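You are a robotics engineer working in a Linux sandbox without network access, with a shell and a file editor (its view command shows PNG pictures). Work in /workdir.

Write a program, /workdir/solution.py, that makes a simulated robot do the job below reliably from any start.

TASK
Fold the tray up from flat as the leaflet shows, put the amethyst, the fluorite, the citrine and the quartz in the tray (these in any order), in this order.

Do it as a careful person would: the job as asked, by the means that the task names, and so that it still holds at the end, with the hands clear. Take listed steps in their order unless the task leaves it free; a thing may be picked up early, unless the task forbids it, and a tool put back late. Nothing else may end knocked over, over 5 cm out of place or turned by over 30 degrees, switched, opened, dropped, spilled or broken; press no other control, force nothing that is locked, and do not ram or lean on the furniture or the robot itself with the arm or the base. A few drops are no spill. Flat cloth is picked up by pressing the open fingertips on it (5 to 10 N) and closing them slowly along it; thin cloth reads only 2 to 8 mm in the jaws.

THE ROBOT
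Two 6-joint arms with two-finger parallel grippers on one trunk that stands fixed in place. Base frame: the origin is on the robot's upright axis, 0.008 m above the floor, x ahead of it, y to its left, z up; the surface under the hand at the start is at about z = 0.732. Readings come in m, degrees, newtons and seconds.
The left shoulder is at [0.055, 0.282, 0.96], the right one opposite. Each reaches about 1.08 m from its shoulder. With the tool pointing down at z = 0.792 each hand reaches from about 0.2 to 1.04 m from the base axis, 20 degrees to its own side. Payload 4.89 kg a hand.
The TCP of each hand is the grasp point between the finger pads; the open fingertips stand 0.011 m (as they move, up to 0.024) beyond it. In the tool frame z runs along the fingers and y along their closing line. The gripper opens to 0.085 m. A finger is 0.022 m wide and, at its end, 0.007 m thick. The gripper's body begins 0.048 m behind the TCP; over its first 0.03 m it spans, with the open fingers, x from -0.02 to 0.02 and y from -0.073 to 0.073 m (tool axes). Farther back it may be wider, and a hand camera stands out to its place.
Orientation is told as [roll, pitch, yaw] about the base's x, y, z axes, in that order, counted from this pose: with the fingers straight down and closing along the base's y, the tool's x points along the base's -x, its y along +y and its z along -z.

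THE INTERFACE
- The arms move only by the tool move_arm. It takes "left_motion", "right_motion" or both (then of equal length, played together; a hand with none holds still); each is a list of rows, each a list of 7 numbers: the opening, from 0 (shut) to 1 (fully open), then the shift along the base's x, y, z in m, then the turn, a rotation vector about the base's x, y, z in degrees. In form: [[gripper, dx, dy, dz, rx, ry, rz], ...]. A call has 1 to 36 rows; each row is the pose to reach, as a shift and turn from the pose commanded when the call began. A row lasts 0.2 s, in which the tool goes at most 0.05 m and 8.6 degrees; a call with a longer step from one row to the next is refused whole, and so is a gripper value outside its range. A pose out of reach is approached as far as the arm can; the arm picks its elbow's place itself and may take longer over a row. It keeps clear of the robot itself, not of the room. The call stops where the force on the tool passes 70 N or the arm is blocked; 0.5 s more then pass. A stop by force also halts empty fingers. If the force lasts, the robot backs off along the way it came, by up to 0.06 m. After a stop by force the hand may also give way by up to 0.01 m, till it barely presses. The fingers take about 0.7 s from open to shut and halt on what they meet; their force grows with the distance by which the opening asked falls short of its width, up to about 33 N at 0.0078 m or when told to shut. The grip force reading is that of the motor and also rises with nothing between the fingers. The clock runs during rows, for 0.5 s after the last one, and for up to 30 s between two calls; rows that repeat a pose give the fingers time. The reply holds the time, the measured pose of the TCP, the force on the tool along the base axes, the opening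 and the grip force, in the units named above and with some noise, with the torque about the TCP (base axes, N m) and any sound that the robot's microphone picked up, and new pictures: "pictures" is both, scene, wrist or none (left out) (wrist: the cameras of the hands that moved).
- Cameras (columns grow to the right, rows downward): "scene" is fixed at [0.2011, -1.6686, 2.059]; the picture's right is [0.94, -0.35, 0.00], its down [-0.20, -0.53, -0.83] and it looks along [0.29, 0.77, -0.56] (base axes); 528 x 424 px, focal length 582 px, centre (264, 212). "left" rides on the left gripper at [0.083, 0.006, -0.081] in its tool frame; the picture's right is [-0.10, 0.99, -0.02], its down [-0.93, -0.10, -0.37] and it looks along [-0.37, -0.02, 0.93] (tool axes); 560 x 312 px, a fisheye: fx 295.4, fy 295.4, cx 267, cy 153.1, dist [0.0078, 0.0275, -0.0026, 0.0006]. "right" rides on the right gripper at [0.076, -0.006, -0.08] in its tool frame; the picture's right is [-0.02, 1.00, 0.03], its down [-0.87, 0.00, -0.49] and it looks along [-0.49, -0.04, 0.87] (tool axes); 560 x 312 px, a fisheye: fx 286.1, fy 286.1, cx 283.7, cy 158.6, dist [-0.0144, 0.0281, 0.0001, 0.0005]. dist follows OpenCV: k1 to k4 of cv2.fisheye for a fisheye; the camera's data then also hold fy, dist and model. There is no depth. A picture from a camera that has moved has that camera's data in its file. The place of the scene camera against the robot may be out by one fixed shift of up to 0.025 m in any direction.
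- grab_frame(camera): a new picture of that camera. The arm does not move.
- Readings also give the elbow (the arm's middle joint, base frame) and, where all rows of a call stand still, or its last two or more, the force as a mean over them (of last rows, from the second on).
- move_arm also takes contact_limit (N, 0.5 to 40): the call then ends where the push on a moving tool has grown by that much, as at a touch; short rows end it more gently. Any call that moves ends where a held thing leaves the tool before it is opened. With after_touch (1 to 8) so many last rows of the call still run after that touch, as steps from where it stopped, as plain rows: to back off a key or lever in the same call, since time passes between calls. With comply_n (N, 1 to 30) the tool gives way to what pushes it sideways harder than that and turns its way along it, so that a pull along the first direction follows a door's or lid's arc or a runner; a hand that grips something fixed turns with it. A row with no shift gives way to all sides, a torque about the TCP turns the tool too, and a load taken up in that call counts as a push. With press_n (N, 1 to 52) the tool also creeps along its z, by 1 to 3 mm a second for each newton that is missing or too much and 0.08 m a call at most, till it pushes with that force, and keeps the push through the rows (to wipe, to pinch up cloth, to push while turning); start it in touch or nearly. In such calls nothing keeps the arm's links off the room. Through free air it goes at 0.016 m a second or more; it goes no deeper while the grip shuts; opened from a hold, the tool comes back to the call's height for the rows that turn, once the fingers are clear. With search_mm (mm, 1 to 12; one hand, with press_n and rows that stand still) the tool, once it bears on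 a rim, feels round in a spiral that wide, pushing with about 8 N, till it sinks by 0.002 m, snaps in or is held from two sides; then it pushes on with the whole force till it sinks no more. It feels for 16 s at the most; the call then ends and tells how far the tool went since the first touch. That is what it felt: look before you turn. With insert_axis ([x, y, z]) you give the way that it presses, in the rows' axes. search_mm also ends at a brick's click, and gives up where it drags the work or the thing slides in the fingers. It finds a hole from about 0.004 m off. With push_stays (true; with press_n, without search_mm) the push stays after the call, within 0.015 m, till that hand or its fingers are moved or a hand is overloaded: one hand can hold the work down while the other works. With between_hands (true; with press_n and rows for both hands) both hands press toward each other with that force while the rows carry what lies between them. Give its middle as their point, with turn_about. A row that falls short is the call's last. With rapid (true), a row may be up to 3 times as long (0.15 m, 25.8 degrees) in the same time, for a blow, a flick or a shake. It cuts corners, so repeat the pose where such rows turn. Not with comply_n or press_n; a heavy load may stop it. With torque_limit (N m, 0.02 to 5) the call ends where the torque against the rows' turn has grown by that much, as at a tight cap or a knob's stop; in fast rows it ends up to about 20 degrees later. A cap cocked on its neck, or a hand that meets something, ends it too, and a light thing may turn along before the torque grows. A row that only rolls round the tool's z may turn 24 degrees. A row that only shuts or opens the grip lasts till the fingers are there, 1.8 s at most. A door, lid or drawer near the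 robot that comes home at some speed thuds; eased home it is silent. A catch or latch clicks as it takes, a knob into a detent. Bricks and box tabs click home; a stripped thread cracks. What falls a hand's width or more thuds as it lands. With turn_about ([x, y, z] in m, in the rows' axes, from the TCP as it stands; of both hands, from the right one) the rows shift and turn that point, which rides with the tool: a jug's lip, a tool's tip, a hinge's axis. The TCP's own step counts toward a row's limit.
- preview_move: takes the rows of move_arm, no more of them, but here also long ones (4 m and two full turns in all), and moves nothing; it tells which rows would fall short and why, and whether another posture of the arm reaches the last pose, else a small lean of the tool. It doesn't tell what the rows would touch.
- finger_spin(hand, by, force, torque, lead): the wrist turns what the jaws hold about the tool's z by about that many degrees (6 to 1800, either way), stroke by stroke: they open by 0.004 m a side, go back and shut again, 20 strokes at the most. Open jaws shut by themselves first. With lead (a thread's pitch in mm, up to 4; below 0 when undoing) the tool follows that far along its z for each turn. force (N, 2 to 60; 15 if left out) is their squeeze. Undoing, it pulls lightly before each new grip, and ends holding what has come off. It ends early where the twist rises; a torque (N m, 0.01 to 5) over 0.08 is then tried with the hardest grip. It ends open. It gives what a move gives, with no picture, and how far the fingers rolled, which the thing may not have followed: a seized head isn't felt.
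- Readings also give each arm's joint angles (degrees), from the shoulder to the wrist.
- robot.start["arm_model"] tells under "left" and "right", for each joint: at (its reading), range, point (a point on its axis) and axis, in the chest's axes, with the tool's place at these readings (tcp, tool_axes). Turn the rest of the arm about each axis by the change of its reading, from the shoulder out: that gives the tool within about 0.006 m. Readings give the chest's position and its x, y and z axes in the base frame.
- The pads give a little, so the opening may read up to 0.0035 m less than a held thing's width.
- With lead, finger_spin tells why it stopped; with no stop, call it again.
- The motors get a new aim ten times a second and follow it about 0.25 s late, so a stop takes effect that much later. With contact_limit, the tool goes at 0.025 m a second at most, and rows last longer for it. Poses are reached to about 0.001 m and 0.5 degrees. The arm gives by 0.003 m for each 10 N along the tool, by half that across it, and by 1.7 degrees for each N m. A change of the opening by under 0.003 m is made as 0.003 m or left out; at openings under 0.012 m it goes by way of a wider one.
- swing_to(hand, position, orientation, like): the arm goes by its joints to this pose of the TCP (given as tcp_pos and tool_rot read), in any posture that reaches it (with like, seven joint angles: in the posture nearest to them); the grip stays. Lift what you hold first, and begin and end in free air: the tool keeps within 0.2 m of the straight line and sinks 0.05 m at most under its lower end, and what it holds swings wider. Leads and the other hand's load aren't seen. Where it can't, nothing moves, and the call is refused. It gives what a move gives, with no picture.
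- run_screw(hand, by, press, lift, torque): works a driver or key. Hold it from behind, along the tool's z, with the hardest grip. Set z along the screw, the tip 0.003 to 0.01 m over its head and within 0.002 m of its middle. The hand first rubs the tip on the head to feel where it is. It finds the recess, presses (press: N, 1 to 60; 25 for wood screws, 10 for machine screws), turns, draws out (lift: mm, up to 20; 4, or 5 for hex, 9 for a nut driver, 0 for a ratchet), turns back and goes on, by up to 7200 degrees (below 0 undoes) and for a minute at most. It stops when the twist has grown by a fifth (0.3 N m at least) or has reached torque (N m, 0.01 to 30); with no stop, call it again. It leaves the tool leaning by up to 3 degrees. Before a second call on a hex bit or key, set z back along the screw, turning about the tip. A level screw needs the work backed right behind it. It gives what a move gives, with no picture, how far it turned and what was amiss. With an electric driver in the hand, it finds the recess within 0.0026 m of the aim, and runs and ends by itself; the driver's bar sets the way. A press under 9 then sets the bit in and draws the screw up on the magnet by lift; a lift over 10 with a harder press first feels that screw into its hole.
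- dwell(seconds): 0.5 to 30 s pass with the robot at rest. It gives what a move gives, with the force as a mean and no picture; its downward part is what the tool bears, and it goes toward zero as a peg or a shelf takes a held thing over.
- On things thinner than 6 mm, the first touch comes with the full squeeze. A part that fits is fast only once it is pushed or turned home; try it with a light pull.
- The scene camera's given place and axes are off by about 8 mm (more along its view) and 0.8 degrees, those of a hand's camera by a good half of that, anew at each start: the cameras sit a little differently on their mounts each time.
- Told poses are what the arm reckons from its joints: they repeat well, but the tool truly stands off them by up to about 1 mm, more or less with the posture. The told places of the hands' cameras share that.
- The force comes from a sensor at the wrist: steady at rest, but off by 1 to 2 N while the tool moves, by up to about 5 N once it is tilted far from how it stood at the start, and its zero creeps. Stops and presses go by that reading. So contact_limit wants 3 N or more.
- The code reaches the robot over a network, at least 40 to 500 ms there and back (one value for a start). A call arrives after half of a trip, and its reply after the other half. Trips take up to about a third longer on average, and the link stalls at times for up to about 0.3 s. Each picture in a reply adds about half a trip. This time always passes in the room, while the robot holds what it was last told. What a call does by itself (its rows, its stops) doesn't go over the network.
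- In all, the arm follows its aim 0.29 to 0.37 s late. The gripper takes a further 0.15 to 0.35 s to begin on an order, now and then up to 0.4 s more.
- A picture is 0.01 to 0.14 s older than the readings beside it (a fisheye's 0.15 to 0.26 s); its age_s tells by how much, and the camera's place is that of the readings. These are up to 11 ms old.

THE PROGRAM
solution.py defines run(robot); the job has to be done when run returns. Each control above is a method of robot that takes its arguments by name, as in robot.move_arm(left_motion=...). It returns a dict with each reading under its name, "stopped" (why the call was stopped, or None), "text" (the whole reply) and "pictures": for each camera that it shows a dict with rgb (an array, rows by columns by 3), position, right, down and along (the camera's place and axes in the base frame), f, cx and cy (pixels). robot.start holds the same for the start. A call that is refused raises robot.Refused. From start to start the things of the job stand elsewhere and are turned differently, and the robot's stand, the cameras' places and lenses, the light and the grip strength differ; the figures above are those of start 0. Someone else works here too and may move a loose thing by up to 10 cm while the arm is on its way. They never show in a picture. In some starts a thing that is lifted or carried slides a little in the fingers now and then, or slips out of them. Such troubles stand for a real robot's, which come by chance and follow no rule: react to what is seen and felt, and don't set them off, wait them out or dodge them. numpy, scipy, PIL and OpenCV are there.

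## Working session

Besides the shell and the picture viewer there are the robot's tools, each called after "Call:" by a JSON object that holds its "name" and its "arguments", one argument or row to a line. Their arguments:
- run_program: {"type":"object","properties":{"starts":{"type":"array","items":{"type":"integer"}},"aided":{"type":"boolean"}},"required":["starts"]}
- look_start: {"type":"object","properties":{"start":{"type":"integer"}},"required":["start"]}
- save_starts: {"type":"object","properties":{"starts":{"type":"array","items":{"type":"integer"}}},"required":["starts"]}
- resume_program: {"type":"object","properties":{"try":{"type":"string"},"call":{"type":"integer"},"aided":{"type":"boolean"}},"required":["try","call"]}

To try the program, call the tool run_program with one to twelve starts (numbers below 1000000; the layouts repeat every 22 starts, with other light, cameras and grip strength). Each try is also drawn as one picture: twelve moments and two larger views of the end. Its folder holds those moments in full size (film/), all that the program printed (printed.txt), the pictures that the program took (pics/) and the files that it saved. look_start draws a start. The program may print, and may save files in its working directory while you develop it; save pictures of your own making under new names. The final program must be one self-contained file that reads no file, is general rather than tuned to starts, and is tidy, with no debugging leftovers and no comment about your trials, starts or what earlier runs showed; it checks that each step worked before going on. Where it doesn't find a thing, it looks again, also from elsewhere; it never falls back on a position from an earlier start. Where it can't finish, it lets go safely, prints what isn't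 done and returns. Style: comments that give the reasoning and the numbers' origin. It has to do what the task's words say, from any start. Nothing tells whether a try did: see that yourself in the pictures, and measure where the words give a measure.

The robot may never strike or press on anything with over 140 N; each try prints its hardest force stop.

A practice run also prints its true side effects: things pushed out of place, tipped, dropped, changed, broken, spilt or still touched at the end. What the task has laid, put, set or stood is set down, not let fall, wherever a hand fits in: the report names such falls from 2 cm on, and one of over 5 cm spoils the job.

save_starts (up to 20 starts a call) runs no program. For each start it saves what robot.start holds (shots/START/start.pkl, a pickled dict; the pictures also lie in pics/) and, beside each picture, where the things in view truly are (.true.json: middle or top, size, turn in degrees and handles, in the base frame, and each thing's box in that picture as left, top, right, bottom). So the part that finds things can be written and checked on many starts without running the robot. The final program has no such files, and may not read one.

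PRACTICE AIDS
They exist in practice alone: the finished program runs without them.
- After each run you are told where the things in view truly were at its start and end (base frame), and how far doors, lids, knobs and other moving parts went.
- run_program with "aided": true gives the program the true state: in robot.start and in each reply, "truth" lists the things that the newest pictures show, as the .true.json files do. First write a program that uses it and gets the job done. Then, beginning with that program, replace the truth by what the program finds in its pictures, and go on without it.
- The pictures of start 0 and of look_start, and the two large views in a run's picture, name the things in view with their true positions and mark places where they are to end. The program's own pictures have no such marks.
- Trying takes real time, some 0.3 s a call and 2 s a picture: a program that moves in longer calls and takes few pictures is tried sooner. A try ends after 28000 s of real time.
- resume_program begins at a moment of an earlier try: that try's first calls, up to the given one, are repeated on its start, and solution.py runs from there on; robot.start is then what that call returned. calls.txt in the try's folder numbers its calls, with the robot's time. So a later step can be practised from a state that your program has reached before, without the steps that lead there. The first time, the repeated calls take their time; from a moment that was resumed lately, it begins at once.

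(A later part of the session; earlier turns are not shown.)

Call:
{"name": "run_program", "arguments": {
  "starts": [57205,59406,61607,63808,66009,68210,70411,72612]
}}

```text
start 57205: the program ran to its end; ended at 791 s after 333 calls; force stops 0; side effects: none; picture: runs/060_start57205/film.png
truly, at the start (base frame, m): tray middle [0.792, 0.1, 0.743], turned 72.0 degrees; amethyst middle [0.722, 0.368, 0.764], turned -5.0 degrees; tray inside top [0.788, 0.101, 0.745], turned 72.0 degrees; fluorite middle [1.001, 0.417, 0.765], turned -143.0 degrees; citrine middle [0.769, -0.189, 0.765], turned 40.0 degrees; quartz middle [0.724, -0.323, 0.762], turned -162.0 degrees; tray left inner wall middle [0.735, -0.073, 0.743], turned to 0.0 degrees (shut 90.0, open 0.0); tray left wall top middle [0.744, -0.047, 0.743], turned to 0.0 degrees (shut 90.0, open 0.0); tray left back ear middle [0.664, 0.005, 0.743], turned to 0.0 degrees (shut 90.0, open 0.0); tray left outer wall middle [0.752, -0.021, 0.743], turned to 0.0 degrees (shut 90.0, open 0.0); tray right back ear middle [0.746, 0.253, 0.743], turned to 0.0 degrees (shut 90.0, open 0.0); tray left front ear middle [0.838, -0.053, 0.743], turned to 0.0 degrees (shut 90.0, open 0.0); tray right inner wall middle [0.849, 0.272, 0.743], turned to 0.0 degrees (shut 90.0, open 0.0); tray right wall top middle [0.841, 0.247, 0.743], turned to 0.0 degrees (shut 90.0, open 0.0); tray right outer wall middle [0.832, 0.221, 0.743], turned to 0.0 degrees (shut 90.0, open 0.0); tray back wall middle [0.704, 0.129, 0.743], turned to 0.0 degrees (shut 90.0, open 0.0)
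truly, at the end (base frame, m): tray middle [0.749, 0.164, 0.743], turned -87.0 degrees; amethyst middle [0.781, 0.203, 0.767], turned 4.0 degrees; tray inside top [0.753, 0.164, 0.745], turned -87.0 degrees; fluorite middle [0.717, 0.201, 0.768], turned -176.0 degrees; citrine middle [0.783, 0.129, 0.768], turned 3.0 degrees; quartz middle [0.719, 0.126, 0.765], turned -177.0 degrees; tray left wall top middle [0.745, 0.264, 0.792], turned to 88.8 degrees (shut 90.0, open 0.0); tray left outer wall middle [0.744, 0.268, 0.768], turned to 89.4 degrees (shut 90.0, open 0.0); tray left inner wall middle [0.745, 0.261, 0.768], turned to 90.4 degrees (shut 90.0, open 0.0); mounted jay middle [0.949, -0.434, 0.848], turned -50.0 degrees; book middle [0.907, 0.63, 0.848], turned -37.0 degrees; tray front wall middle [0.68, 0.161, 0.768], turned to 90.3 degrees (shut 90.0, open 0.0)
truly, parts that move: tray left inner wall turns from 90 (shut) to 0 (open) degrees: 0 at the start, 0 to 109.1 on the way, 90.4 at the end; tray left wall top turns from 90 (shut) to 0 (open) degrees: 0 at the start, 0 to 99 on the way, 88.8 at the end; tray left back ear turns from 90 (shut) to 0 (open) degrees: 0 at the start, -24.6 to 166.9 on the way, 89.6 at the end; tray left outer wall turns from 90 (shut) to 0 (open) degrees: 0 at the start, 0 to 90.5 on the way, 89.4 at the end; tray right back ear turns from 90 (shut) to 0 (open) degrees: 0 at the start, -24.6 to 166.2 on the way, 89.6 at the end; tray left front ear turns from 90 (shut) to 0 (open) degrees: 0 at the start, -23.1 to 165.3 on the way, 89.6 at the end; tray right inner wall turns from 90 (shut) to 0 (open) degrees: 0 at the start, 0 to 108.6 on the way, 90.6 at the end; tray right wall top turns from 90 (shut) to 0 (open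) degrees: 0 at the start, 0 to 99.6 on the way, 88.5 at the end

start 59406: the program ran to its end; ended at 867 s after 369 calls; force stops 0; side effects: none; picture: runs/060_start59406/film.png
truly, at the start (base frame, m): tray middle [0.789, 0.076, 0.748], turned -60.0 degrees; amethyst middle [0.945, 0.324, 0.767], turned -27.0 degrees; tray inside top [0.792, 0.078, 0.75], turned -60.0 degrees; fluorite middle [0.679, 0.388, 0.768], turned 169.0 degrees; citrine middle [0.817, -0.268, 0.767], turned 57.0 degrees; quartz middle [0.665, -0.124, 0.767], turned -89.0 degrees; specimen jar middle [0.645, -0.389, 0.818], turned -121.0 degrees; tray left inner wall middle [0.698, 0.234, 0.748], turned to 0.0 degrees (shut 90.0, open 0.0); tray left front ear middle [0.644, 0.143, 0.748], turned to 0.0 degrees (shut 90.0, open 0.0); tray front wall middle [0.708, 0.03, 0.748], turned to 0.0 degrees (shut 90.0, open 0.0); tray left wall top middle [0.712, 0.21, 0.748], turned to 0.0 degrees (shut 90.0, open 0.0); tray right front ear middle [0.774, -0.083, 0.748], turned to 0.0 degrees (shut 90.0, open 0.0); tray left outer wall middle [0.725, 0.187, 0.748], turned to 0.0 degrees (shut 90.0, open 0.0); tray left back ear middle [0.803, 0.235, 0.748], turned to 0.0 degrees (shut 90.0, open 0.0); tray right outer wall middle [0.852, -0.034, 0.748], turned to 0.0 degrees (shut 90.0, open 0.0); tray right wall top middle [0.866, -0.058, 0.748], turned to 0.0 degrees (shut 90.0, open 0.0)
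truly, at the end (base frame, m): tray middle [0.703, 0.194, 0.748], turned 85.0 degrees; amethyst middle [0.74, 0.228, 0.77], turned -5.0 degrees; tray inside top [0.699, 0.195, 0.75], turned 85.0 degrees; fluorite middle [0.676, 0.233, 0.771], turned 175.0 degrees; citrine middle [0.669, 0.161, 0.77], turned -5.0 degrees; quartz middle [0.733, 0.154, 0.77], turned 175.0 degrees; specimen jar middle [0.645, -0.389, 0.818], turned -121.0 degrees; tray right wall top middle [0.712, 0.294, 0.796], turned to 92.9 degrees (shut 90.0, open 0.0); tray right outer wall middle [0.712, 0.298, 0.773], turned to 89.4 degrees (shut 90.0, open 0.0); tray right inner wall middle [0.712, 0.29, 0.772], turned to 86.3 degrees (shut 90.0, open 0.0); tray back wall middle [0.634, 0.201, 0.773], turned to 90.1 degrees (shut 90.0, open 0.0)
truly, parts that move: tray left inner wall turns from 90 (shut) to 0 (open) degrees: 0 at the start, 0 to 108.9 on the way, 91.8 at the end; tray left front ear turns from 90 (shut) to 0 (open) degrees: 0 at the start, -27.9 to 168 on the way, 89.6 at the end; tray front wall turns from 90 (shut) to 0 (open) degrees: 0 at the start, 0 to 146.4 on the way, 89.4 at the end; tray left wall top turns from 90 (shut) to 0 (open) degrees: 0 at the start, 0 to 99.2 on the way, 87.4 at the end; tray right front ear turns from 90 (shut) to 0 (open) degrees: 0 at the start, -27.9 to 167.5 on the way, 89.6 at the end; tray left outer wall turns from 90 (shut) to 0 (open) degrees: 0 at the start, 0 to 90.5 on the way, 89.4 at the end; tray left back ear turns from 90 (shut) to 0 (open) degrees: 0 at the start, -26.8 to 165.5 on the way, 89.6 at the end; tray right outer wall turns from 90 (shut) to 0 (open) degrees: 0 at the start, 0 to 90.5 on the way, 89.4 at the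 end

start 61607: the program ran to its end; ended at 927 s after 346 calls; force stops 0; side effects: none; picture: runs/060_start61607/film.png
truly, at the start (base frame, m): tray middle [0.751, 0.037, 0.747], turned -129.0 degrees; amethyst middle [0.908, 0.243, 0.767], turned 69.0 degrees; tray inside top [0.754, 0.034, 0.748], turned -129.0 degrees; fluorite middle [0.905, 0.332, 0.768], turned 129.0 degrees; citrine middle [0.816, -0.336, 0.766], turned -18.0 degrees; quartz middle [0.685, -0.204, 0.767], turned 43.0 degrees; tray left front ear middle [0.762, 0.196, 0.747], turned to 0.0 degrees (shut 90.0, open 0.0); tray front wall middle [0.679, 0.095, 0.747], turned to 0.0 degrees (shut 90.0, open 0.0); mounted finch middle [0.756, -0.479, 0.822], turned -95.0 degrees; tray left outer wall middle [0.832, 0.136, 0.747], turned to 0.0 degrees (shut 90.0, open 0.0); tray left wall top middle [0.849, 0.157, 0.747], turned to 0.0 degrees (shut 90.0, open 0.0); tray left inner wall middle [0.866, 0.178, 0.747], turned to 0.0 degrees (shut 90.0, open 0.0); tray right inner wall middle [0.637, -0.105, 0.747], turned to 0.0 degrees (shut 90.0, open 0.0); tray right back ear middle [0.74, -0.122, 0.747], turned to 0.0 degrees (shut 90.0, open 0.0); tray right front ear middle [0.598, -0.007, 0.747], turned to 0.0 degrees (shut 90.0, open 0.0); tray right wall top middle [0.654, -0.084, 0.747], turned to 0.0 degrees (shut 90.0, open 0.0)
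truly, at the end (base frame, m): tray middle [0.674, 0.131, 0.747], turned 96.0 degrees; amethyst middle [0.703, 0.17, 0.77], turned 7.0 degrees; tray inside top [0.67, 0.13, 0.748], turned 96.0 degrees; fluorite middle [0.638, 0.163, 0.771], turned -174.0 degrees; citrine middle [0.647, 0.091, 0.769], turned 6.0 degrees; quartz middle [0.71, 0.098, 0.77], turned 6.0 degrees; mounted finch middle [0.756, -0.479, 0.822], turned -95.0 degrees; tray right wall top middle [0.663, 0.23, 0.795], turned to 88.5 degrees (shut 90.0, open 0.0); tray right outer wall middle [0.663, 0.234, 0.771], turned to 89.4 degrees (shut 90.0, open 0.0); tray right inner wall middle [0.664, 0.227, 0.771], turned to 90.6 degrees (shut 90.0, open 0.0)
truly, parts that move: tray left front ear turns from 90 (shut) to 0 (open) degrees: 0 at the start, -24.4 to 166.9 on the way, 89.6 at the end; tray front wall turns from 90 (shut) to 0 (open) degrees: 0 at the start, 0 to 144.8 on the way, 89.4 at the end; tray left outer wall turns from 90 (shut) to 0 (open) degrees: 0 at the start, 0 to 90.5 on the way, 89.4 at the end; tray left wall top turns from 90 (shut) to 0 (open) degrees: 0 at the start, 0 to 99.5 on the way, 88 at the end; tray left inner wall turns from 90 (shut) to 0 (open) degrees: 0 at the start, 0 to 108.8 on the way, 91.2 at the end; tray right inner wall turns from 90 (shut) to 0 (open) degrees: 0 at the start, 0 to 109.4 on the way, 90.6 at the end; tray right back ear turns from 90 (shut) to 0 (open) degrees: 0 at the start, -27.6 to 164.7 on the way, 89.6 at the end; tray right front ear turns from 90 (shut) to 0 (open) degrees: 0 at the start, -24.4 to 167.5 on the way, 89.6 at the end

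start 63808: the program ran to its end; ended at 899 s after 349 calls; force stops 0; side effects: none; picture: runs/060_start63808/film.png
truly, at the start (base frame, m): tray middle [0.824, 0.177, 0.746], turned -131.0 degrees; amethyst middle [0.77, 0.46, 0.767], turned -87.0 degrees; tray inside top [0.827, 0.175, 0.747], turned -131.0 degrees; fluorite middle [1.054, 0.434, 0.766], turned 9.0 degrees; citrine middle [0.878, -0.221, 0.767], turned 102.0 degrees; quartz middle [0.94, -0.102, 0.765], turned -91.0 degrees; tray front wall middle [0.754, 0.238, 0.746], turned to 0.0 degrees (shut 90.0, open 0.0); tray left front ear middle [0.84, 0.336, 0.746], turned to 0.0 degrees (shut 90.0, open 0.0); tray right front ear middle [0.67, 0.138, 0.746], turned to 0.0 degrees (shut 90.0, open 0.0); tray right inner wall middle [0.706, 0.039, 0.746], turned to 0.0 degrees (shut 90.0, open 0.0); tray right wall top middle [0.723, 0.06, 0.746], turned to 0.0 degrees (shut 90.0, open 0.0); tray right outer wall middle [0.741, 0.081, 0.746], turned to 0.0 degrees (shut 90.0, open 0.0); tray right back ear middle [0.809, 0.019, 0.746], turned to 0.0 degrees (shut 90.0, open 0.0)
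truly, at the end (base frame, m): tray middle [0.802, 0.063, 0.746], turned 91.0 degrees; amethyst middle [0.835, 0.101, 0.77], turned 1.0 degrees; tray inside top [0.798, 0.063, 0.747], turned 91.0 degrees; fluorite middle [0.771, 0.1, 0.769], turned 1.0 degrees; citrine middle [0.773, 0.026, 0.77], turned -179.0 degrees; quartz middle [0.835, 0.026, 0.768], turned -178.0 degrees
truly, parts that move: tray front wall turns from 90 (shut) to 0 (open) degrees: 0 at the start, 0 to 144.3 on the way, 89.4 at the end; tray left front ear turns from 90 (shut) to 0 (open) degrees: 0 at the start, -23.2 to 167.1 on the way, 89.6 at the end; tray right front ear turns from 90 (shut) to 0 (open) degrees: 0 at the start, -23.2 to 167.7 on the way, 89.6 at the end; tray right inner wall turns from 90 (shut) to 0 (open) degrees: 0 at the start, 0 to 108.6 on the way, 91.6 at the end; tray right wall top turns from 90 (shut) to 0 (open) degrees: 0 at the start, 0 to 98.9 on the way, 87.6 at the end; tray right outer wall turns from 90 (shut) to 0 (open) degrees: 0 at the start, 0 to 90.5 on the way, 89.4 at the end; tray right back ear turns from 90 (shut) to 0 (open) degrees: 0 at the start, -24.2 to 166.2 on the way, 89.6 at the end; tray left wall top turns from 90 (shut) to 0 (open) degrees: 0 at the start, 0 to 99.6 on the way, 89.9 at the end

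start 66009: the program ran to its end; ended at 855 s after 344 calls; force stops 0; side effects: none; picture: runs/060_start66009/film.png
truly, at the start (base frame, m): tray middle [0.777, -0.077, 0.751], turned -52.0 degrees; amethyst middle [0.806, 0.358, 0.77], turned 31.0 degrees; tray inside top [0.78, -0.074, 0.752], turned -52.0 degrees; fluorite middle [0.829, 0.229, 0.77], turned 92.0 degrees; citrine middle [0.977, -0.43, 0.77], turned -128.0 degrees; quartz middle [0.963, -0.327, 0.769], turned 170.0 degrees; tray front wall middle [0.703, -0.134, 0.751], turned to 0.0 degrees (shut 90.0, open 0.0); tray right front ear middle [0.785, -0.236, 0.751], turned to 0.0 degrees (shut 90.0, open 0.0); tray left front ear middle [0.624, -0.031, 0.751], turned to 0.0 degrees (shut 90.0, open 0.0); tray right outer wall middle [0.856, -0.177, 0.751], turned to 0.0 degrees (shut 90.0, open 0.0)
truly, at the end (base frame, m): tray middle [0.74, -0.028, 0.751], turned 85.0 degrees; amethyst middle [0.712, 0.013, 0.773], turned -5.0 degrees; tray inside top [0.736, -0.028, 0.752], turned 85.0 degrees; fluorite middle [0.775, 0.007, 0.773], turned -4.0 degrees; citrine middle [0.705, -0.061, 0.773], turned -5.0 degrees; quartz middle [0.771, -0.067, 0.772], turned 175.0 degrees
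truly, parts that move: tray front wall turns from 90 (shut) to 0 (open) degrees: 0 at the start, 0 to 145.3 on the way, 89.4 at the end; tray right front ear turns from 90 (shut) to 0 (open) degrees: 0 at the start, -25.9 to 165.2 on the way, 89.6 at the end; tray left front ear turns from 90 (shut) to 0 (open) degrees: 0 at the start, -25.9 to 167 on the way, 89.6 at the end; tray right outer wall turns from 90 (shut) to 0 (open) degrees: 0 at the start, 0 to 90.5 on the way, 89.4 at the end; tray right inner wall turns from 90 (shut) to 0 (open) degrees: 0 at the start, 0 to 108.4 on the way, 92.5 at the end; tray right wall top turns from 90 (shut) to 0 (open) degrees: 0 at the start, 0 to 99.7 on the way, 86.6 at the end; tray left back ear turns from 90 (shut) to 0 (open) degrees: 0 at the start, -23.6 to 166.5 on the way, 89.6 at the end; tray right back ear turns from 90 (shut) to 0 (open) degrees: 0 at the start, -23.6 to 165.6 on the way, 89.6 at the end

start 68210: the program ran to its end; ended at 925 s after 395 calls; force stops 0; side effects: none; picture: runs/060_start68210/film.png
truly, at the start (base frame, m): tray middle [0.835, 0.101, 0.75], turned -124.0 degrees; amethyst middle [0.778, 0.308, 0.769], turned 37.0 degrees; tray inside top [0.839, 0.099, 0.752], turned -124.0 degrees; fluorite middle [0.886, 0.434, 0.772], turned -64.0 degrees; citrine middle [0.783, -0.386, 0.772], turned -111.0 degrees; quartz middle [0.945, -0.156, 0.768], turned -22.0 degrees; tray front wall middle [0.758, 0.154, 0.75], turned to 0.0 degrees (shut 90.0, open 0.0); tray left front ear middle [0.833, 0.261, 0.75], turned to 0.0 degrees (shut 90.0, open 0.0); tray right front ear middle [0.686, 0.045, 0.75], turned to 0.0 degrees (shut 90.0, open 0.0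); tray right inner wall middle [0.733, -0.049, 0.75], turned to 0.0 degrees (shut 90.0, open 0.0); tray left outer wall middle [0.907, 0.207, 0.75], turned to 0.0 degrees (shut 90.0, open 0.0); tray right wall top middle [0.749, -0.027, 0.75], turned to 0.0 degrees (shut 90.0, open 0.0); tray left wall top middle [0.922, 0.23, 0.75], turned to 0.0 degrees (shut 90.0, open 0.0); tray left inner wall middle [0.937, 0.252, 0.75], turned to 0.0 degrees (shut 90.0, open 0.0)
truly, at the end (base frame, m): tray middle [0.764, 0.241, 0.75], turned 89.0 degrees; amethyst middle [0.733, 0.28, 0.772], turned -1.0 degrees; tray inside top [0.76, 0.242, 0.752], turned 89.0 degrees; fluorite middle [0.799, 0.278, 0.775], turned -2.0 degrees; citrine middle [0.732, 0.205, 0.775], turned 179.0 degrees; quartz middle [0.797, 0.205, 0.771], turned -2.0 degrees; tray right wall top middle [0.766, 0.342, 0.798], turned to 88.4 degrees (shut 90.0, open 0.0); tray right outer wall middle [0.766, 0.345, 0.774], turned to 89.4 degrees (shut 90.0, open 0.0); tray right inner wall middle [0.765, 0.338, 0.775], turned to 90.8 degrees (shut 90.0, open 0.0); tray back wall middle [0.695, 0.243, 0.774], turned to 90.3 degrees (shut 90.0, open 0.0); bark perch log middle [0.938, -0.545, 0.857], turned 175.0 degrees
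truly, parts that move: tray front wall turns from 90 (shut) to 0 (open) degrees: 0 at the start, 0 to 145.3 on the way, 89.4 at the end; tray left front ear turns from 90 (shut) to 0 (open) degrees: 0 at the start, -25.8 to 166.4 on the way, 89.6 at the end; tray right front ear turns from 90 (shut) to 0 (open) degrees: 0 at the start, -25.8 to 166.9 on the way, 89.6 at the end; tray right inner wall turns from 90 (shut) to 0 (open) degrees: 0 at the start, 0 to 109.1 on the way, 90.8 at the end; tray left outer wall turns from 90 (shut) to 0 (open) degrees: 0 at the start, 0 to 90.5 on the way, 89.4 at the end; tray right wall top turns from 90 (shut) to 0 (open) degrees: 0 at the start, 0 to 98.6 on the way, 88.4 at the end; tray left wall top turns from 90 (shut) to 0 (open) degrees: 0 at the start, 0 to 99.2 on the way, 88.9 at the end; tray left inner wall turns from 90 (shut) to 0 (open) degrees: 0 at the start, 0 to 108.5 on the way, 90.3 at the end

start 70411: the program ran to its end; ended at 865 s after 381 calls; force stops 0; side effects: none; picture: runs/060_start70411/film.png
truly, at the start (base frame, m): tray middle [0.88, -0.215, 0.736], turned -82.0 degrees; amethyst middle [0.755, 0.368, 0.757], turned -166.0 degrees; tray inside top [0.884, -0.214, 0.738], turned -82.0 degrees; fluorite middle [0.706, 0.248, 0.756], turned -134.0 degrees; citrine middle [0.646, -0.324, 0.756], turned -130.0 degrees; quartz middle [0.79, -0.459, 0.756], turned 3.0 degrees; tray right front ear middle [0.808, -0.357, 0.736], turned to 0.0 degrees (shut 90.0, open 0.0); tray front wall middle [0.788, -0.228, 0.736], turned to 0.0 degrees (shut 90.0, open 0.0)
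truly, at the end (base frame, m): tray middle [0.724, -0.048, 0.736], turned 85.0 degrees; amethyst middle [0.696, -0.007, 0.76], turned 174.0 degrees; tray inside top [0.72, -0.048, 0.738], turned 85.0 degrees; fluorite middle [0.761, -0.014, 0.759], turned 175.0 degrees; citrine middle [0.69, -0.082, 0.759], turned 174.0 degrees; quartz middle [0.754, -0.088, 0.759], turned -6.0 degrees; book middle [0.934, 0.492, 0.841], turned -65.0 degrees; tray left wall top middle [0.715, -0.148, 0.784], turned to 89.4 degrees (shut 90.0, open 0.0)
truly, parts that move: tray right front ear turns from 90 (shut) to 0 (open) degrees: 0 at the start, -23.7 to 165.4 on the way, 89.6 at the end; tray front wall turns from 90 (shut) to 0 (open) degrees: 0 at the start, 0 to 144.5 on the way, 89.4 at the end; tray right inner wall turns from 90 (shut) to 0 (open) degrees: 0 at the start, 0 to 108.7 on the way, 90.9 at the end; tray right wall top turns from 90 (shut) to 0 (open) degrees: 0 at the start, 0 to 99.2 on the way, 88.3 at the end; tray right outer wall turns from 90 (shut) to 0 (open) degrees: 0 at the start, 0 to 90.5 on the way, 89.4 at the end; tray right back ear turns from 90 (shut) to 0 (open) degrees: 0 at the start, -23.7 to 165.8 on the way, 89.6 at the end; tray left front ear turns from 90 (shut) to 0 (open) degrees: 0 at the start, -23.7 to 167.2 on the way, 89.6 at the end; tray left outer wall turns from 90 (shut) to 0 (open) degrees: 0 at the start, 0 to 90.5 on the way, 89.4 at the end

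start 72612: the program ran to its end; ended at 849 s after 346 calls; force stops 0; side effects: none; picture: runs/060_start72612/film.png
truly, at the start (base frame, m): tray middle [0.793, -0.107, 0.748], turned 43.0 degrees; amethyst middle [0.813, 0.155, 0.768], turned -78.0 degrees; tray inside top [0.79, -0.104, 0.749], turned 43.0 degrees; fluorite middle [0.738, 0.294, 0.768], turned 22.0 degrees; citrine middle [0.643, -0.332, 0.767], turned 88.0 degrees; quartz middle [0.746, -0.334, 0.768], turned -32.0 degrees; mounted finch middle [0.727, 0.476, 0.823], turned 24.0 degrees; tray left inner wall middle [0.659, -0.23, 0.748], turned to 0.0 degrees (shut 90.0, open 0.0); tray right back ear middle [0.827, 0.049, 0.748], turned to 0.0 degrees (shut 90.0, open 0.0); tray left wall top middle [0.679, -0.212, 0.748], turned to 0.0 degrees (shut 90.0, open 0.0); tray left back ear middle [0.635, -0.128, 0.748], turned to 0.0 degrees (shut 90.0, open 0.0); tray left outer wall middle [0.699, -0.193, 0.748], turned to 0.0 degrees (shut 90.0, open 0.0); tray back wall middle [0.73, -0.039, 0.748], turned to 0.0 degrees (shut 90.0, open 0.0); tray left front ear middle [0.759, -0.263, 0.748], turned to 0.0 degrees (shut 90.0, open 0.0); tray right outer wall middle [0.887, -0.021, 0.748], turned to 0.0 degrees (shut 90.0, open 0.0); tray right wall top middle [0.907, -0.002, 0.748], turned to 0.0 degrees (shut 90.0, open 0.0)
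truly, at the end (base frame, m): tray middle [0.729, -0.125, 0.748], turned -93.0 degrees; amethyst middle [0.763, -0.091, 0.771], turned -4.0 degrees; tray inside top [0.733, -0.126, 0.749], turned -93.0 degrees; fluorite middle [0.699, -0.088, 0.771], turned -5.0 degrees; citrine middle [0.696, -0.161, 0.77], turned -3.0 degrees; quartz middle [0.76, -0.165, 0.771], turned -3.0 degrees; mounted finch middle [0.727, 0.476, 0.823], turned 24.0 degrees; tray right wall top middle [0.723, -0.225, 0.796], turned to 88.1 degrees (shut 90.0, open 0.0); tray right outer wall middle [0.723, -0.229, 0.772], turned to 89.4 degrees (shut 90.0, open 0.0)
truly, parts that move: tray left inner wall turns from 90 (shut) to 0 (open) degrees: 0 at the start, 0 to 108.6 on the way, 89.8 at the end; tray right back ear turns from 90 (shut) to 0 (open) degrees: 0 at the start, -24.3 to 167.5 on the way, 89.6 at the end; tray left wall top turns from 90 (shut) to 0 (open) degrees: 0 at the start, 0 to 99 on the way, 89.3 at the end; tray left back ear turns from 90 (shut) to 0 (open) degrees: 0 at the start, -24.3 to 167 on the way, 89.6 at the end; tray left outer wall turns from 90 (shut) to 0 (open) degrees: 0 at the start, 0 to 90.5 on the way, 89.4 at the end; tray back wall turns from 90 (shut) to 0 (open) degrees: 0 at the start, 0 to 144.7 on the way, 89.4 at the end; tray left front ear turns from 90 (shut) to 0 (open) degrees: 0 at the start, -25.5 to 167.2 on the way, 89.6 at the end; tray right outer wall turns from 90 (shut) to 0 (open) degrees: 0 at the start, 0 to 90.5 on the way, 89.4 at the end
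```

Call:
{"name": "run_program", "arguments": {
  "starts": [74813,77014,79216,81417,83618,85819,88020,90221]
}}

```text
start 74813: the program ran to its end; ended at 954 s after 353 calls; force stops 0; side effects: none; picture: runs/061_start74813/film.png
truly, at the start (base frame, m): tray middle [0.698, -0.088, 0.747], turned 179.0 degrees; amethyst middle [0.672, 0.14, 0.768], turned 38.0 degrees; tray inside top [0.698, -0.092, 0.748], turned 179.0 degrees; fluorite middle [0.694, 0.306, 0.767], turned -26.0 degrees; citrine middle [0.705, -0.348, 0.766], turned 102.0 degrees; quartz middle [0.947, -0.407, 0.766], turned -71.0 degrees; tray right back ear middle [0.566, -0.177, 0.747], turned to 0.0 degrees (shut 90.0, open 0.0); tray back wall middle [0.696, -0.181, 0.747], turned to 0.0 degrees (shut 90.0, open 0.0); tray right outer wall middle [0.571, -0.085, 0.747], turned to -0.0 degrees (shut 90.0, open 0.0); tray right wall top middle [0.543, -0.084, 0.747], turned to 0.0 degrees (shut 90.0, open 0.0); tray right inner wall middle [0.517, -0.084, 0.747], turned to 0.0 degrees (shut 90.0, open 0.0); tray right front ear middle [0.57, 0.007, 0.747], turned to 0.0 degrees (shut 90.0, open 0.0); tray left back ear middle [0.826, -0.183, 0.747], turned to 0.0 degrees (shut 90.0, open 0.0); tray front wall middle [0.701, 0.005, 0.747], turned to 0.0 degrees (shut 90.0, open 0.0); tray left outer wall middle [0.826, -0.091, 0.747], turned to 0.0 degrees (shut 90.0, open 0.0); tray left wall top middle [0.853, -0.092, 0.747], turned to 0.0 degrees (shut 90.0, open 0.0)
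truly, at the end (base frame, m): tray middle [0.679, -0.067, 0.747], turned -95.0 degrees; amethyst middle [0.716, -0.033, 0.771], turned -6.0 degrees; tray inside top [0.683, -0.068, 0.748], turned -95.0 degrees; fluorite middle [0.653, -0.027, 0.77], turned -5.0 degrees; citrine middle [0.709, -0.108, 0.769], turned 175.0 degrees; quartz middle [0.645, -0.101, 0.769], turned -5.0 degrees; specimen jar middle [0.782, 0.5, 0.817], turned -79.0 degrees; tray right wall top middle [0.67, -0.167, 0.795], turned to 90.7 degrees (shut 90.0, open 0.0); tray right outer wall middle [0.67, -0.17, 0.771], turned to 89.4 degrees (shut 90.0, open 0.0); tray right inner wall middle [0.67, -0.163, 0.771], turned to 88.5 degrees (shut 90.0, open 0.0)
truly, parts that move: tray right back ear turns from 90 (shut) to 0 (open) degrees: 0 at the start, -26.4 to 166.8 on the way, 89.6 at the end; tray back wall turns from 90 (shut) to 0 (open) degrees: 0 at the start, 0 to 145.5 on the way, 89.4 at the end; tray right outer wall turns from 90 (shut) to 0 (open) degrees: -0 at the start, -0.2 to 90.5 on the way, 89.4 at the end; tray right wall top turns from 90 (shut) to 0 (open) degrees: 0 at the start, 0 to 98.6 on the way, 90.7 at the end; tray right inner wall turns from 90 (shut) to 0 (open) degrees: 0 at the start, 0 to 99.7 on the way, 88.5 at the end; tray right front ear turns from 90 (shut) to 0 (open) degrees: 0 at the start, -23.9 to 167.2 on the way, 89.6 at the end; tray left back ear turns from 90 (shut) to 0 (open) degrees: 0 at the start, -26.4 to 165 on the way, 89.6 at the end; tray front wall turns from 90 (shut) to 0 (open) degrees: 0 at the start, 0 to 144.6 on the way, 90 at the end

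start 77014: the program ran to its end; ended at 888 s after 345 calls; force stops 1, the hardest at 70 N; side effects: none; picture: runs/061_start77014/film.png
truly, at the start (base frame, m): tray middle [0.752, -0.058, 0.737], turned 33.0 degrees; amethyst middle [0.799, 0.242, 0.757], turned -163.0 degrees; tray inside top [0.75, -0.055, 0.738], turned 33.0 degrees; fluorite middle [0.715, 0.155, 0.756], turned 110.0 degrees; citrine middle [0.824, -0.319, 0.758], turned 13.0 degrees; quartz middle [0.724, -0.337, 0.755], turned -43.0 degrees; tray left inner wall middle [0.599, -0.156, 0.737], turned to 0.0 degrees (shut 90.0, open 0.0); tray left wall top middle [0.621, -0.142, 0.737], turned to 0.0 degrees (shut 90.0, open 0.0); tray left front ear middle [0.691, -0.206, 0.737], turned to 0.0 degrees (shut 90.0, open 0.0); tray left outer wall middle [0.644, -0.127, 0.737], turned to 0.0 degrees (shut 90.0, open 0.0); tray left back ear middle [0.593, -0.051, 0.737], turned to 0.0 degrees (shut 90.0, open 0.0); tray front wall middle [0.802, -0.137, 0.737], turned to 0.0 degrees (shut 90.0, open 0.0); tray right back ear middle [0.812, 0.089, 0.737], turned to 0.0 degrees (shut 90.0, open 0.0); tray back wall middle [0.702, 0.02, 0.737], turned to 0.0 degrees (shut 90.0, open 0.0)
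truly, at the end (base frame, m): tray middle [0.701, -0.026, 0.737], turned -93.0 degrees; amethyst middle [0.736, 0.01, 0.76], turned 177.0 degrees; tray inside top [0.705, -0.026, 0.738], turned -93.0 degrees; fluorite middle [0.67, 0.013, 0.759], turned 178.0 degrees; citrine middle [0.733, -0.064, 0.761], turned -2.0 degrees; quartz middle [0.668, -0.062, 0.758], turned -3.0 degrees
truly, parts that move: tray left inner wall turns from 90 (shut) to 0 (open) degrees: 0 at the start, 0 to 109.1 on the way, 92.1 at the end; tray left wall top turns from 90 (shut) to 0 (open) degrees: 0 at the start, 0 to 99.4 on the way, 87 at the end; tray left front ear turns from 90 (shut) to 0 (open) degrees: 0 at the start, -24.7 to 165.8 on the way, 89.6 at the end; tray left outer wall turns from 90 (shut) to 0 (open) degrees: 0 at the start, 0 to 90.6 on the way, 89.4 at the end; tray left back ear turns from 90 (shut) to 0 (open) degrees: 0 at the start, -26.8 to 167.2 on the way, 89.6 at the end; tray front wall turns from 90 (shut) to 0 (open) degrees: 0 at the start, 0 to 144.8 on the way, 90.1 at the end; tray right back ear turns from 90 (shut) to 0 (open) degrees: 0 at the start, -26.8 to 166.5 on the way, 89.6 at the end; tray back wall turns from 90 (shut) to 0 (open) degrees: 0 at the start, 0 to 145.6 on the way, 89.4 at the end

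start 79216: the program ran to its end; ended at 798 s after 339 calls; force stops 0; side effects: none; picture: runs/061_start79216/film.png
truly, at the start (base frame, m): tray middle [0.761, -0.025, 0.736], turned -137.0 degrees; amethyst middle [0.835, 0.391, 0.754], turned 26.0 degrees; tray inside top [0.763, -0.028, 0.737], turned -137.0 degrees; fluorite middle [0.952, 0.32, 0.755], turned -157.0 degrees; citrine middle [0.717, -0.277, 0.755], turned -50.0 degrees; quartz middle [0.873, -0.348, 0.754], turned 157.0 degrees; tray right back ear middle [0.729, -0.181, 0.736], turned to 0.0 degrees (shut 90.0, open 0.0); tray right inner wall middle [0.628, -0.149, 0.736], turned to 0.0 degrees (shut 90.0, open 0.0); tray right wall top middle [0.648, -0.131, 0.736], turned to 0.0 degrees (shut 90.0, open 0.0); tray right outer wall middle [0.668, -0.112, 0.736], turned to 0.0 degrees (shut 90.0, open 0.0); tray right front ear middle [0.603, -0.047, 0.736], turned to 0.0 degrees (shut 90.0, open 0.0); tray back wall middle [0.825, -0.093, 0.736], turned to 0.0 degrees (shut 90.0, open 0.0); tray front wall middle [0.697, 0.043, 0.736], turned to 0.0 degrees (shut 90.0, open 0.0); tray left front ear middle [0.793, 0.131, 0.736], turned to 0.0 degrees (shut 90.0, open 0.0)
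truly, at the end (base frame, m): tray middle [0.724, -0.045, 0.736], turned 87.0 degrees; amethyst middle [0.696, -0.007, 0.757], turned -3.0 degrees; tray inside top [0.72, -0.045, 0.737], turned 87.0 degrees; fluorite middle [0.759, -0.01, 0.758], turned 176.0 degrees; citrine middle [0.754, -0.084, 0.758], turned -4.0 degrees; quartz middle [0.692, -0.081, 0.757], turned 177.0 degrees; mounted finch middle [0.775, 0.564, 0.811], turned 168.0 degrees
truly, parts that move: tray right back ear turns from 90 (shut) to 0 (open) degrees: 0 at the start, -24.6 to 166.8 on the way, 89.6 at the end; tray right inner wall turns from 90 (shut) to 0 (open) degrees: 0 at the start, 0 to 108.8 on the way, 91.1 at the end; tray right wall top turns from 90 (shut) to 0 (open) degrees: 0 at the start, 0 to 98.9 on the way, 88 at the end; tray right outer wall turns from 90 (shut) to 0 (open) degrees: 0 at the start, 0 to 90.6 on the way, 89.4 at the end; tray right front ear turns from 90 (shut) to 0 (open) degrees: 0 at the start, -21.8 to 166.4 on the way, 89.6 at the end; tray back wall turns from 90 (shut) to 0 (open) degrees: 0 at the start, 0 to 144.8 on the way, 90.2 at the end; tray front wall turns from 90 (shut) to 0 (open) degrees: 0 at the start, 0 to 143.8 on the way, 89.4 at the end; tray left front ear turns from 90 (shut) to 0 (open) degrees: 0 at the start, -21.8 to 166.9 on the way, 89.6 at the end

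start 81417: the program ran to its end; ended at 853 s after 302 calls; force stops 0; side effects: none; picture: runs/061_start81417/film.png
truly, at the start (base frame, m): tray middle [0.817, -0.238, 0.739], turned -73.0 degrees; amethyst middle [0.888, 0.301, 0.761], turned 113.0 degrees; tray inside top [0.821, -0.236, 0.741], turned -73.0 degrees; fluorite middle [0.838, 0.144, 0.761], turned -131.0 degrees; citrine middle [0.597, -0.387, 0.76], turned -3.0 degrees; quartz middle [0.739, -0.529, 0.758], turned -27.0 degrees; tray left inner wall middle [0.763, -0.064, 0.739], turned to 0.0 degrees (shut 90.0, open 0.0); tray left wall top middle [0.771, -0.09, 0.739], turned to 0.0 degrees (shut 90.0, open 0.0); tray left outer wall middle [0.779, -0.116, 0.739], turned to 0.0 degrees (shut 90.0, open 0.0); tray left front ear middle [0.691, -0.14, 0.739], turned to 0.0 degrees (shut 90.0, open 0.0); tray front wall middle [0.728, -0.265, 0.739], turned to 0.0 degrees (shut 90.0, open 0.0); tray right front ear middle [0.768, -0.389, 0.739], turned to 0.0 degrees (shut 90.0, open 0.0); tray left back ear middle [0.866, -0.086, 0.739], turned to 0.0 degrees (shut 90.0, open 0.0)
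truly, at the end (base frame, m): tray middle [0.676, -0.01, 0.739], turned 84.0 degrees; amethyst middle [0.649, 0.03, 0.764], turned 173.0 degrees; tray inside top [0.672, -0.01, 0.741], turned 84.0 degrees; fluorite middle [0.713, 0.023, 0.764], turned 174.0 degrees; citrine middle [0.705, -0.05, 0.763], turned -6.0 degrees; quartz middle [0.641, -0.044, 0.761], turned -6.0 degrees
truly, parts that move: tray left inner wall turns from 90 (shut) to 0 (open) degrees: 0 at the start, 0 to 108.9 on the way, 91.6 at the end; tray left wall top turns from 90 (shut) to 0 (open) degrees: 0 at the start, 0 to 98.8 on the way, 87.5 at the end; tray left outer wall turns from 90 (shut) to 0 (open) degrees: 0 at the start, 0 to 90.5 on the way, 89.4 at the end; tray left front ear turns from 90 (shut) to 0 (open) degrees: 0 at the start, -24.4 to 167.4 on the way, 89.6 at the end; tray front wall turns from 90 (shut) to 0 (open) degrees: 0 at the start, 0 to 144.7 on the way, 89.4 at the end; tray right front ear turns from 90 (shut) to 0 (open) degrees: 0 at the start, -24.4 to 166 on the way, 89.6 at the end; tray left back ear turns from 90 (shut) to 0 (open) degrees: 0 at the start, -24.5 to 165.1 on the way, 89.6 at the end; tray right inner wall turns from 90 (shut) to 0 (open) degrees: 0 at the start, 0 to 109 on the way, 91.2 at the end

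start 83618: the program ran to its end; ended at 855 s after 352 calls; force stops 0; side effects: none; picture: runs/061_start83618/film.png
truly, at the start (base frame, m): tray middle [0.847, 0.024, 0.735], turned 62.0 degrees; amethyst middle [0.826, 0.331, 0.757], turned 31.0 degrees; tray inside top [0.843, 0.026, 0.736], turned 62.0 degrees; fluorite middle [0.877, 0.253, 0.754], turned 13.0 degrees; citrine middle [0.767, -0.376, 0.754], turned -156.0 degrees; quartz middle [0.895, -0.271, 0.753], turned 73.0 degrees; hide paste tub middle [0.874, -0.515, 0.783], turned 161.0 degrees; tray left inner wall middle [0.76, -0.136, 0.735], turned to 0.0 degrees (shut 90.0, open 0.0); tray right back ear middle [0.828, 0.182, 0.735], turned to 0.0 degrees (shut 90.0, open 0.0); tray left wall top middle [0.773, -0.112, 0.735], turned to 0.0 degrees (shut 90.0, open 0.0); tray left outer wall middle [0.786, -0.088, 0.735], turned to 0.0 degrees (shut 90.0, open 0.0); tray left front ear middle [0.866, -0.135, 0.735], turned to 0.0 degrees (shut 90.0, open 0.0); tray back wall middle [0.765, 0.068, 0.735], turned to 0.0 degrees (shut 90.0, open 0.0); tray left back ear middle [0.704, -0.047, 0.735], turned to 0.0 degrees (shut 90.0, open 0.0); tray right inner wall middle [0.933, 0.184, 0.735], turned to 0.0 degrees (shut 90.0, open 0.0); tray right wall top middle [0.92, 0.16, 0.735], turned to 0.0 degrees (shut 90.0, open 0.0)
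truly, at the end (base frame, m): tray middle [0.737, 0.028, 0.735], turned -85.0 degrees; amethyst middle [0.766, 0.068, 0.76], turned 3.0 degrees; tray inside top [0.741, 0.028, 0.736], turned -85.0 degrees; fluorite middle [0.703, 0.063, 0.757], turned 5.0 degrees; citrine middle [0.71, -0.011, 0.757], turned -175.0 degrees; quartz middle [0.772, -0.006, 0.756], turned 5.0 degrees; hide paste tub middle [0.874, -0.515, 0.783], turned 161.0 degrees
truly, parts that move: tray left inner wall turns from 90 (shut) to 0 (open) degrees: 0 at the start, 0 to 109.6 on the way, 89.4 at the end; tray right back ear turns from 90 (shut) to 0 (open) degrees: 0 at the start, -23.2 to 166.9 on the way, 89.6 at the end; tray left wall top turns from 90 (shut) to 0 (open) degrees: 0 at the start, 0 to 98.6 on the way, 89.8 at the end; tray left outer wall turns from 90 (shut) to 0 (open) degrees: 0 at the start, 0 to 90.6 on the way, 89.4 at the end; tray left front ear turns from 90 (shut) to 0 (open) degrees: 0 at the start, -21.1 to 165.5 on the way, 89.6 at the end; tray back wall turns from 90 (shut) to 0 (open) degrees: 0 at the start, 0 to 144.3 on the way, 89.4 at the end; tray left back ear turns from 90 (shut) to 0 (open) degrees: 0 at the start, -23.2 to 165.6 on the way, 89.6 at the end; tray right inner wall turns from 90 (shut) to 0 (open) degrees: 0 at the start, 0 to 108.8 on the way, 89.4 at the end

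start 85819: the program ran to its end; ended at 927 s after 351 calls; force stops 0; side effects: none; picture: runs/061_start85819/film.png
truly, at the start (base frame, m): tray middle [0.868, 0.035, 0.735], turned -99.0 degrees; amethyst middle [0.839, 0.306, 0.755], turned 60.0 degrees; tray inside top [0.872, 0.035, 0.736], turned -99.0 degrees; fluorite middle [0.707, 0.214, 0.756], turned -11.0 degrees; citrine middle [0.775, -0.267, 0.755], turned -108.0 degrees; quartz middle [0.881, -0.385, 0.755], turned -36.0 degrees; tray left front ear middle [0.799, 0.179, 0.735], turned to 0.0 degrees (shut 90.0, open 0.0); tray front wall middle [0.776, 0.05, 0.735], turned to 0.0 degrees (shut 90.0, open 0.0); tray right inner wall middle [0.839, -0.144, 0.735], turned to 0.0 degrees (shut 90.0, open 0.0); tray left outer wall middle [0.889, 0.161, 0.735], turned to 0.0 degrees (shut 90.0, open 0.0); tray left wall top middle [0.893, 0.188, 0.735], turned to 0.0 degrees (shut 90.0, open 0.0); tray right front ear middle [0.757, -0.078, 0.735], turned to 0.0 degrees (shut 90.0, open 0.0); tray left inner wall middle [0.898, 0.215, 0.735], turned to 0.0 degrees (shut 90.0, open 0.0); tray right wall top middle [0.843, -0.117, 0.735], turned to 0.0 degrees (shut 90.0, open 0.0); specimen jar middle [0.932, -0.542, 0.805], turned 66.0 degrees; tray right outer wall middle [0.848, -0.09, 0.735], turned to 0.0 degrees (shut 90.0, open 0.0)
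truly, at the end (base frame, m): tray middle [0.712, 0.022, 0.735], turned 92.0 degrees; amethyst middle [0.744, 0.059, 0.758], turned 1.0 degrees; tray inside top [0.708, 0.022, 0.736], turned 92.0 degrees; fluorite middle [0.68, 0.058, 0.759], turned 2.0 degrees; citrine middle [0.746, -0.014, 0.758], turned -178.0 degrees; quartz middle [0.682, -0.016, 0.758], turned 1.0 degrees; specimen jar middle [0.932, -0.542, 0.805], turned 66.0 degrees
truly, parts that move: tray left front ear turns from 90 (shut) to 0 (open) degrees: 0 at the start, -22.7 to 165.8 on the way, 89.6 at the end; tray front wall turns from 90 (shut) to 0 (open) degrees: 0 at the start, 0 to 144.1 on the way, 89.4 at the end; tray right inner wall turns from 90 (shut) to 0 (open) degrees: 0 at the start, 0 to 99.4 on the way, 88 at the end; tray left outer wall turns from 90 (shut) to 0 (open) degrees: 0 at the start, 0 to 90.6 on the way, 89.4 at the end; tray left wall top turns from 90 (shut) to 0 (open) degrees: 0 at the start, 0 to 99.4 on the way, 90.4 at the end; tray right front ear turns from 90 (shut) to 0 (open) degrees: 0 at the start, -22.7 to 166 on the way, 89.6 at the end; tray left inner wall turns from 90 (shut) to 0 (open) degrees: 0 at the start, 0 to 100 on the way, 88.8 at the end; tray right wall top turns from 90 (shut) to 0 (open) degrees: 0 at the start, 0 to 98.4 on the way, 91.2 at the end

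start 88020: the program ran to its end; ended at 871 s after 381 calls; force stops 0; side effects: none; picture: runs/061_start88020/film.png
truly, at the start (base frame, m): tray middle [0.723, -0.038, 0.737], turned -112.0 degrees; amethyst middle [0.86, 0.221, 0.756], turned -21.0 degrees; tray inside top [0.727, -0.039, 0.739], turned -112.0 degrees; fluorite middle [0.649, 0.192, 0.758], turned 172.0 degrees; citrine middle [0.924, -0.251, 0.756], turned 100.0 degrees; quartz middle [0.927, -0.102, 0.755], turned 74.0 degrees; tray left front ear middle [0.687, 0.117, 0.737], turned to 0.0 degrees (shut 90.0, open 0.0); tray right inner wall middle [0.656, -0.207, 0.737], turned to 0.0 degrees (shut 90.0, open 0.0); tray left inner wall middle [0.791, 0.131, 0.737], turned to 0.0 degrees (shut 90.0, open 0.0); tray right wall top middle [0.666, -0.182, 0.737], turned to 0.0 degrees (shut 90.0, open 0.0); tray left wall top middle [0.781, 0.106, 0.737], turned to 0.0 degrees (shut 90.0, open 0.0); tray right outer wall middle [0.676, -0.156, 0.737], turned to 0.0 degrees (shut 90.0, open 0.0); tray left outer wall middle [0.771, 0.081, 0.737], turned to 0.0 degrees (shut 90.0, open 0.0); tray right back ear middle [0.76, -0.193, 0.737], turned to 0.0 degrees (shut 90.0, open 0.0); tray front wall middle [0.637, -0.003, 0.737], turned to 0.0 degrees (shut 90.0, open 0.0); tray right front ear middle [0.59, -0.125, 0.737], turned to 0.0 degrees (shut 90.0, open 0.0)
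truly, at the end (base frame, m): tray middle [0.69, -0.019, 0.737], turned 91.0 degrees; amethyst middle [0.723, 0.019, 0.759], turned 1.0 degrees; tray inside top [0.686, -0.019, 0.739], turned 91.0 degrees; fluorite middle [0.658, 0.018, 0.761], turned -179.0 degrees; citrine middle [0.659, -0.057, 0.759], turned -179.0 degrees; quartz middle [0.724, -0.056, 0.758], turned 1.0 degrees; bark perch log middle [0.927, -0.472, 0.844], turned -9.0 degrees
truly, parts that move: tray left front ear turns from 90 (shut) to 0 (open) degrees: 0 at the start, -26.6 to 166.1 on the way, 89.6 at the end; tray right inner wall turns from 90 (shut) to 0 (open) degrees: 0 at the start, 0 to 99.4 on the way, 90.1 at the end; tray left inner wall turns from 90 (shut) to 0 (open) degrees: 0 at the start, 0 to 99.7 on the way, 89.8 at the end; tray right wall top turns from 90 (shut) to 0 (open) degrees: 0 at the start, 0 to 99.2 on the way, 89 at the end; tray left wall top turns from 90 (shut) to 0 (open) degrees: 0 at the start, 0 to 98.2 on the way, 89.4 at the end; tray right outer wall turns from 90 (shut) to 0 (open) degrees: 0 at the start, 0 to 90.5 on the way, 89.4 at the end; tray left outer wall turns from 90 (shut) to 0 (open) degrees: 0 at the start, -0.1 to 90.5 on the way, 89.4 at the end; tray right back ear turns from 90 (shut) to 0 (open) degrees: 0 at the start, -26.8 to 164.7 on the way, 89.6 at the end

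start 90221: the program ran to its end; ended at 857 s after 344 calls; force stops 0; side effects: none; picture: runs/061_start90221/film.png
truly, at the start (base frame, m): tray middle [0.844, 0.007, 0.749], turned 73.0 degrees; amethyst middle [0.739, 0.381, 0.77], turned 48.0 degrees; tray inside top [0.841, 0.008, 0.75], turned 73.0 degrees; fluorite middle [0.895, 0.376, 0.77], turned -58.0 degrees; citrine middle [0.674, -0.128, 0.769], turned 12.0 degrees; quartz middle [0.897, -0.425, 0.768], turned 85.0 degrees; tray left back ear middle [0.718, -0.091, 0.749], turned to 0.0 degrees (shut 90.0, open 0.0); tray left inner wall middle [0.791, -0.167, 0.749], turned to 0.0 degrees (shut 90.0, open 0.0); tray left wall top middle [0.799, -0.142, 0.749], turned to 0.0 degrees (shut 90.0, open 0.0); tray left outer wall middle [0.807, -0.115, 0.749], turned to 0.0 degrees (shut 90.0, open 0.0); tray right back ear middle [0.795, 0.158, 0.749], turned to 0.0 degrees (shut 90.0, open 0.0); tray left front ear middle [0.894, -0.145, 0.749], turned to 0.0 degrees (shut 90.0, open 0.0); tray back wall middle [0.755, 0.034, 0.749], turned to 0.0 degrees (shut 90.0, open 0.0)
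truly, at the end (base frame, m): tray middle [0.734, -0.007, 0.749], turned -96.0 degrees; amethyst middle [0.771, 0.026, 0.773], turned -6.0 degrees; tray inside top [0.738, -0.008, 0.75], turned -96.0 degrees; fluorite middle [0.707, 0.033, 0.773], turned -5.0 degrees; citrine middle [0.763, -0.047, 0.772], turned -6.0 degrees; quartz middle [0.697, -0.04, 0.771], turned -5.0 degrees; specimen jar middle [0.843, -0.641, 0.818], turned -135.0 degrees
truly, parts that move: tray left back ear turns from 90 (shut) to 0 (open) degrees: 0 at the start, -24.5 to 166.5 on the way, 89.6 at the end; tray left inner wall turns from 90 (shut) to 0 (open) degrees: 0 at the start, 0 to 100.6 on the way, 90 at the end; tray left wall top turns from 90 (shut) to 0 (open) degrees: 0 at the start, 0 to 99 on the way, 89.2 at the end; tray left outer wall turns from 90 (shut) to 0 (open) degrees: 0 at the start, 0 to 90.6 on the way, 89.4 at the end; tray right back ear turns from 90 (shut) to 0 (open) degrees: 0 at the start, -24.5 to 166.3 on the way, 89.6 at the end; tray left front ear turns from 90 (shut) to 0 (open) degrees: 0 at the start, -23.7 to 165.7 on the way, 89.6 at the end; tray back wall turns from 90 (shut) to 0 (open) degrees: 0 at the start, 0 to 144.8 on the way, 89.4 at the end; tray right outer wall turns from 90 (shut) to 0 (open) degrees: 0 at the start, 0 to 90.5 on the way, 89.4 at the end
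```

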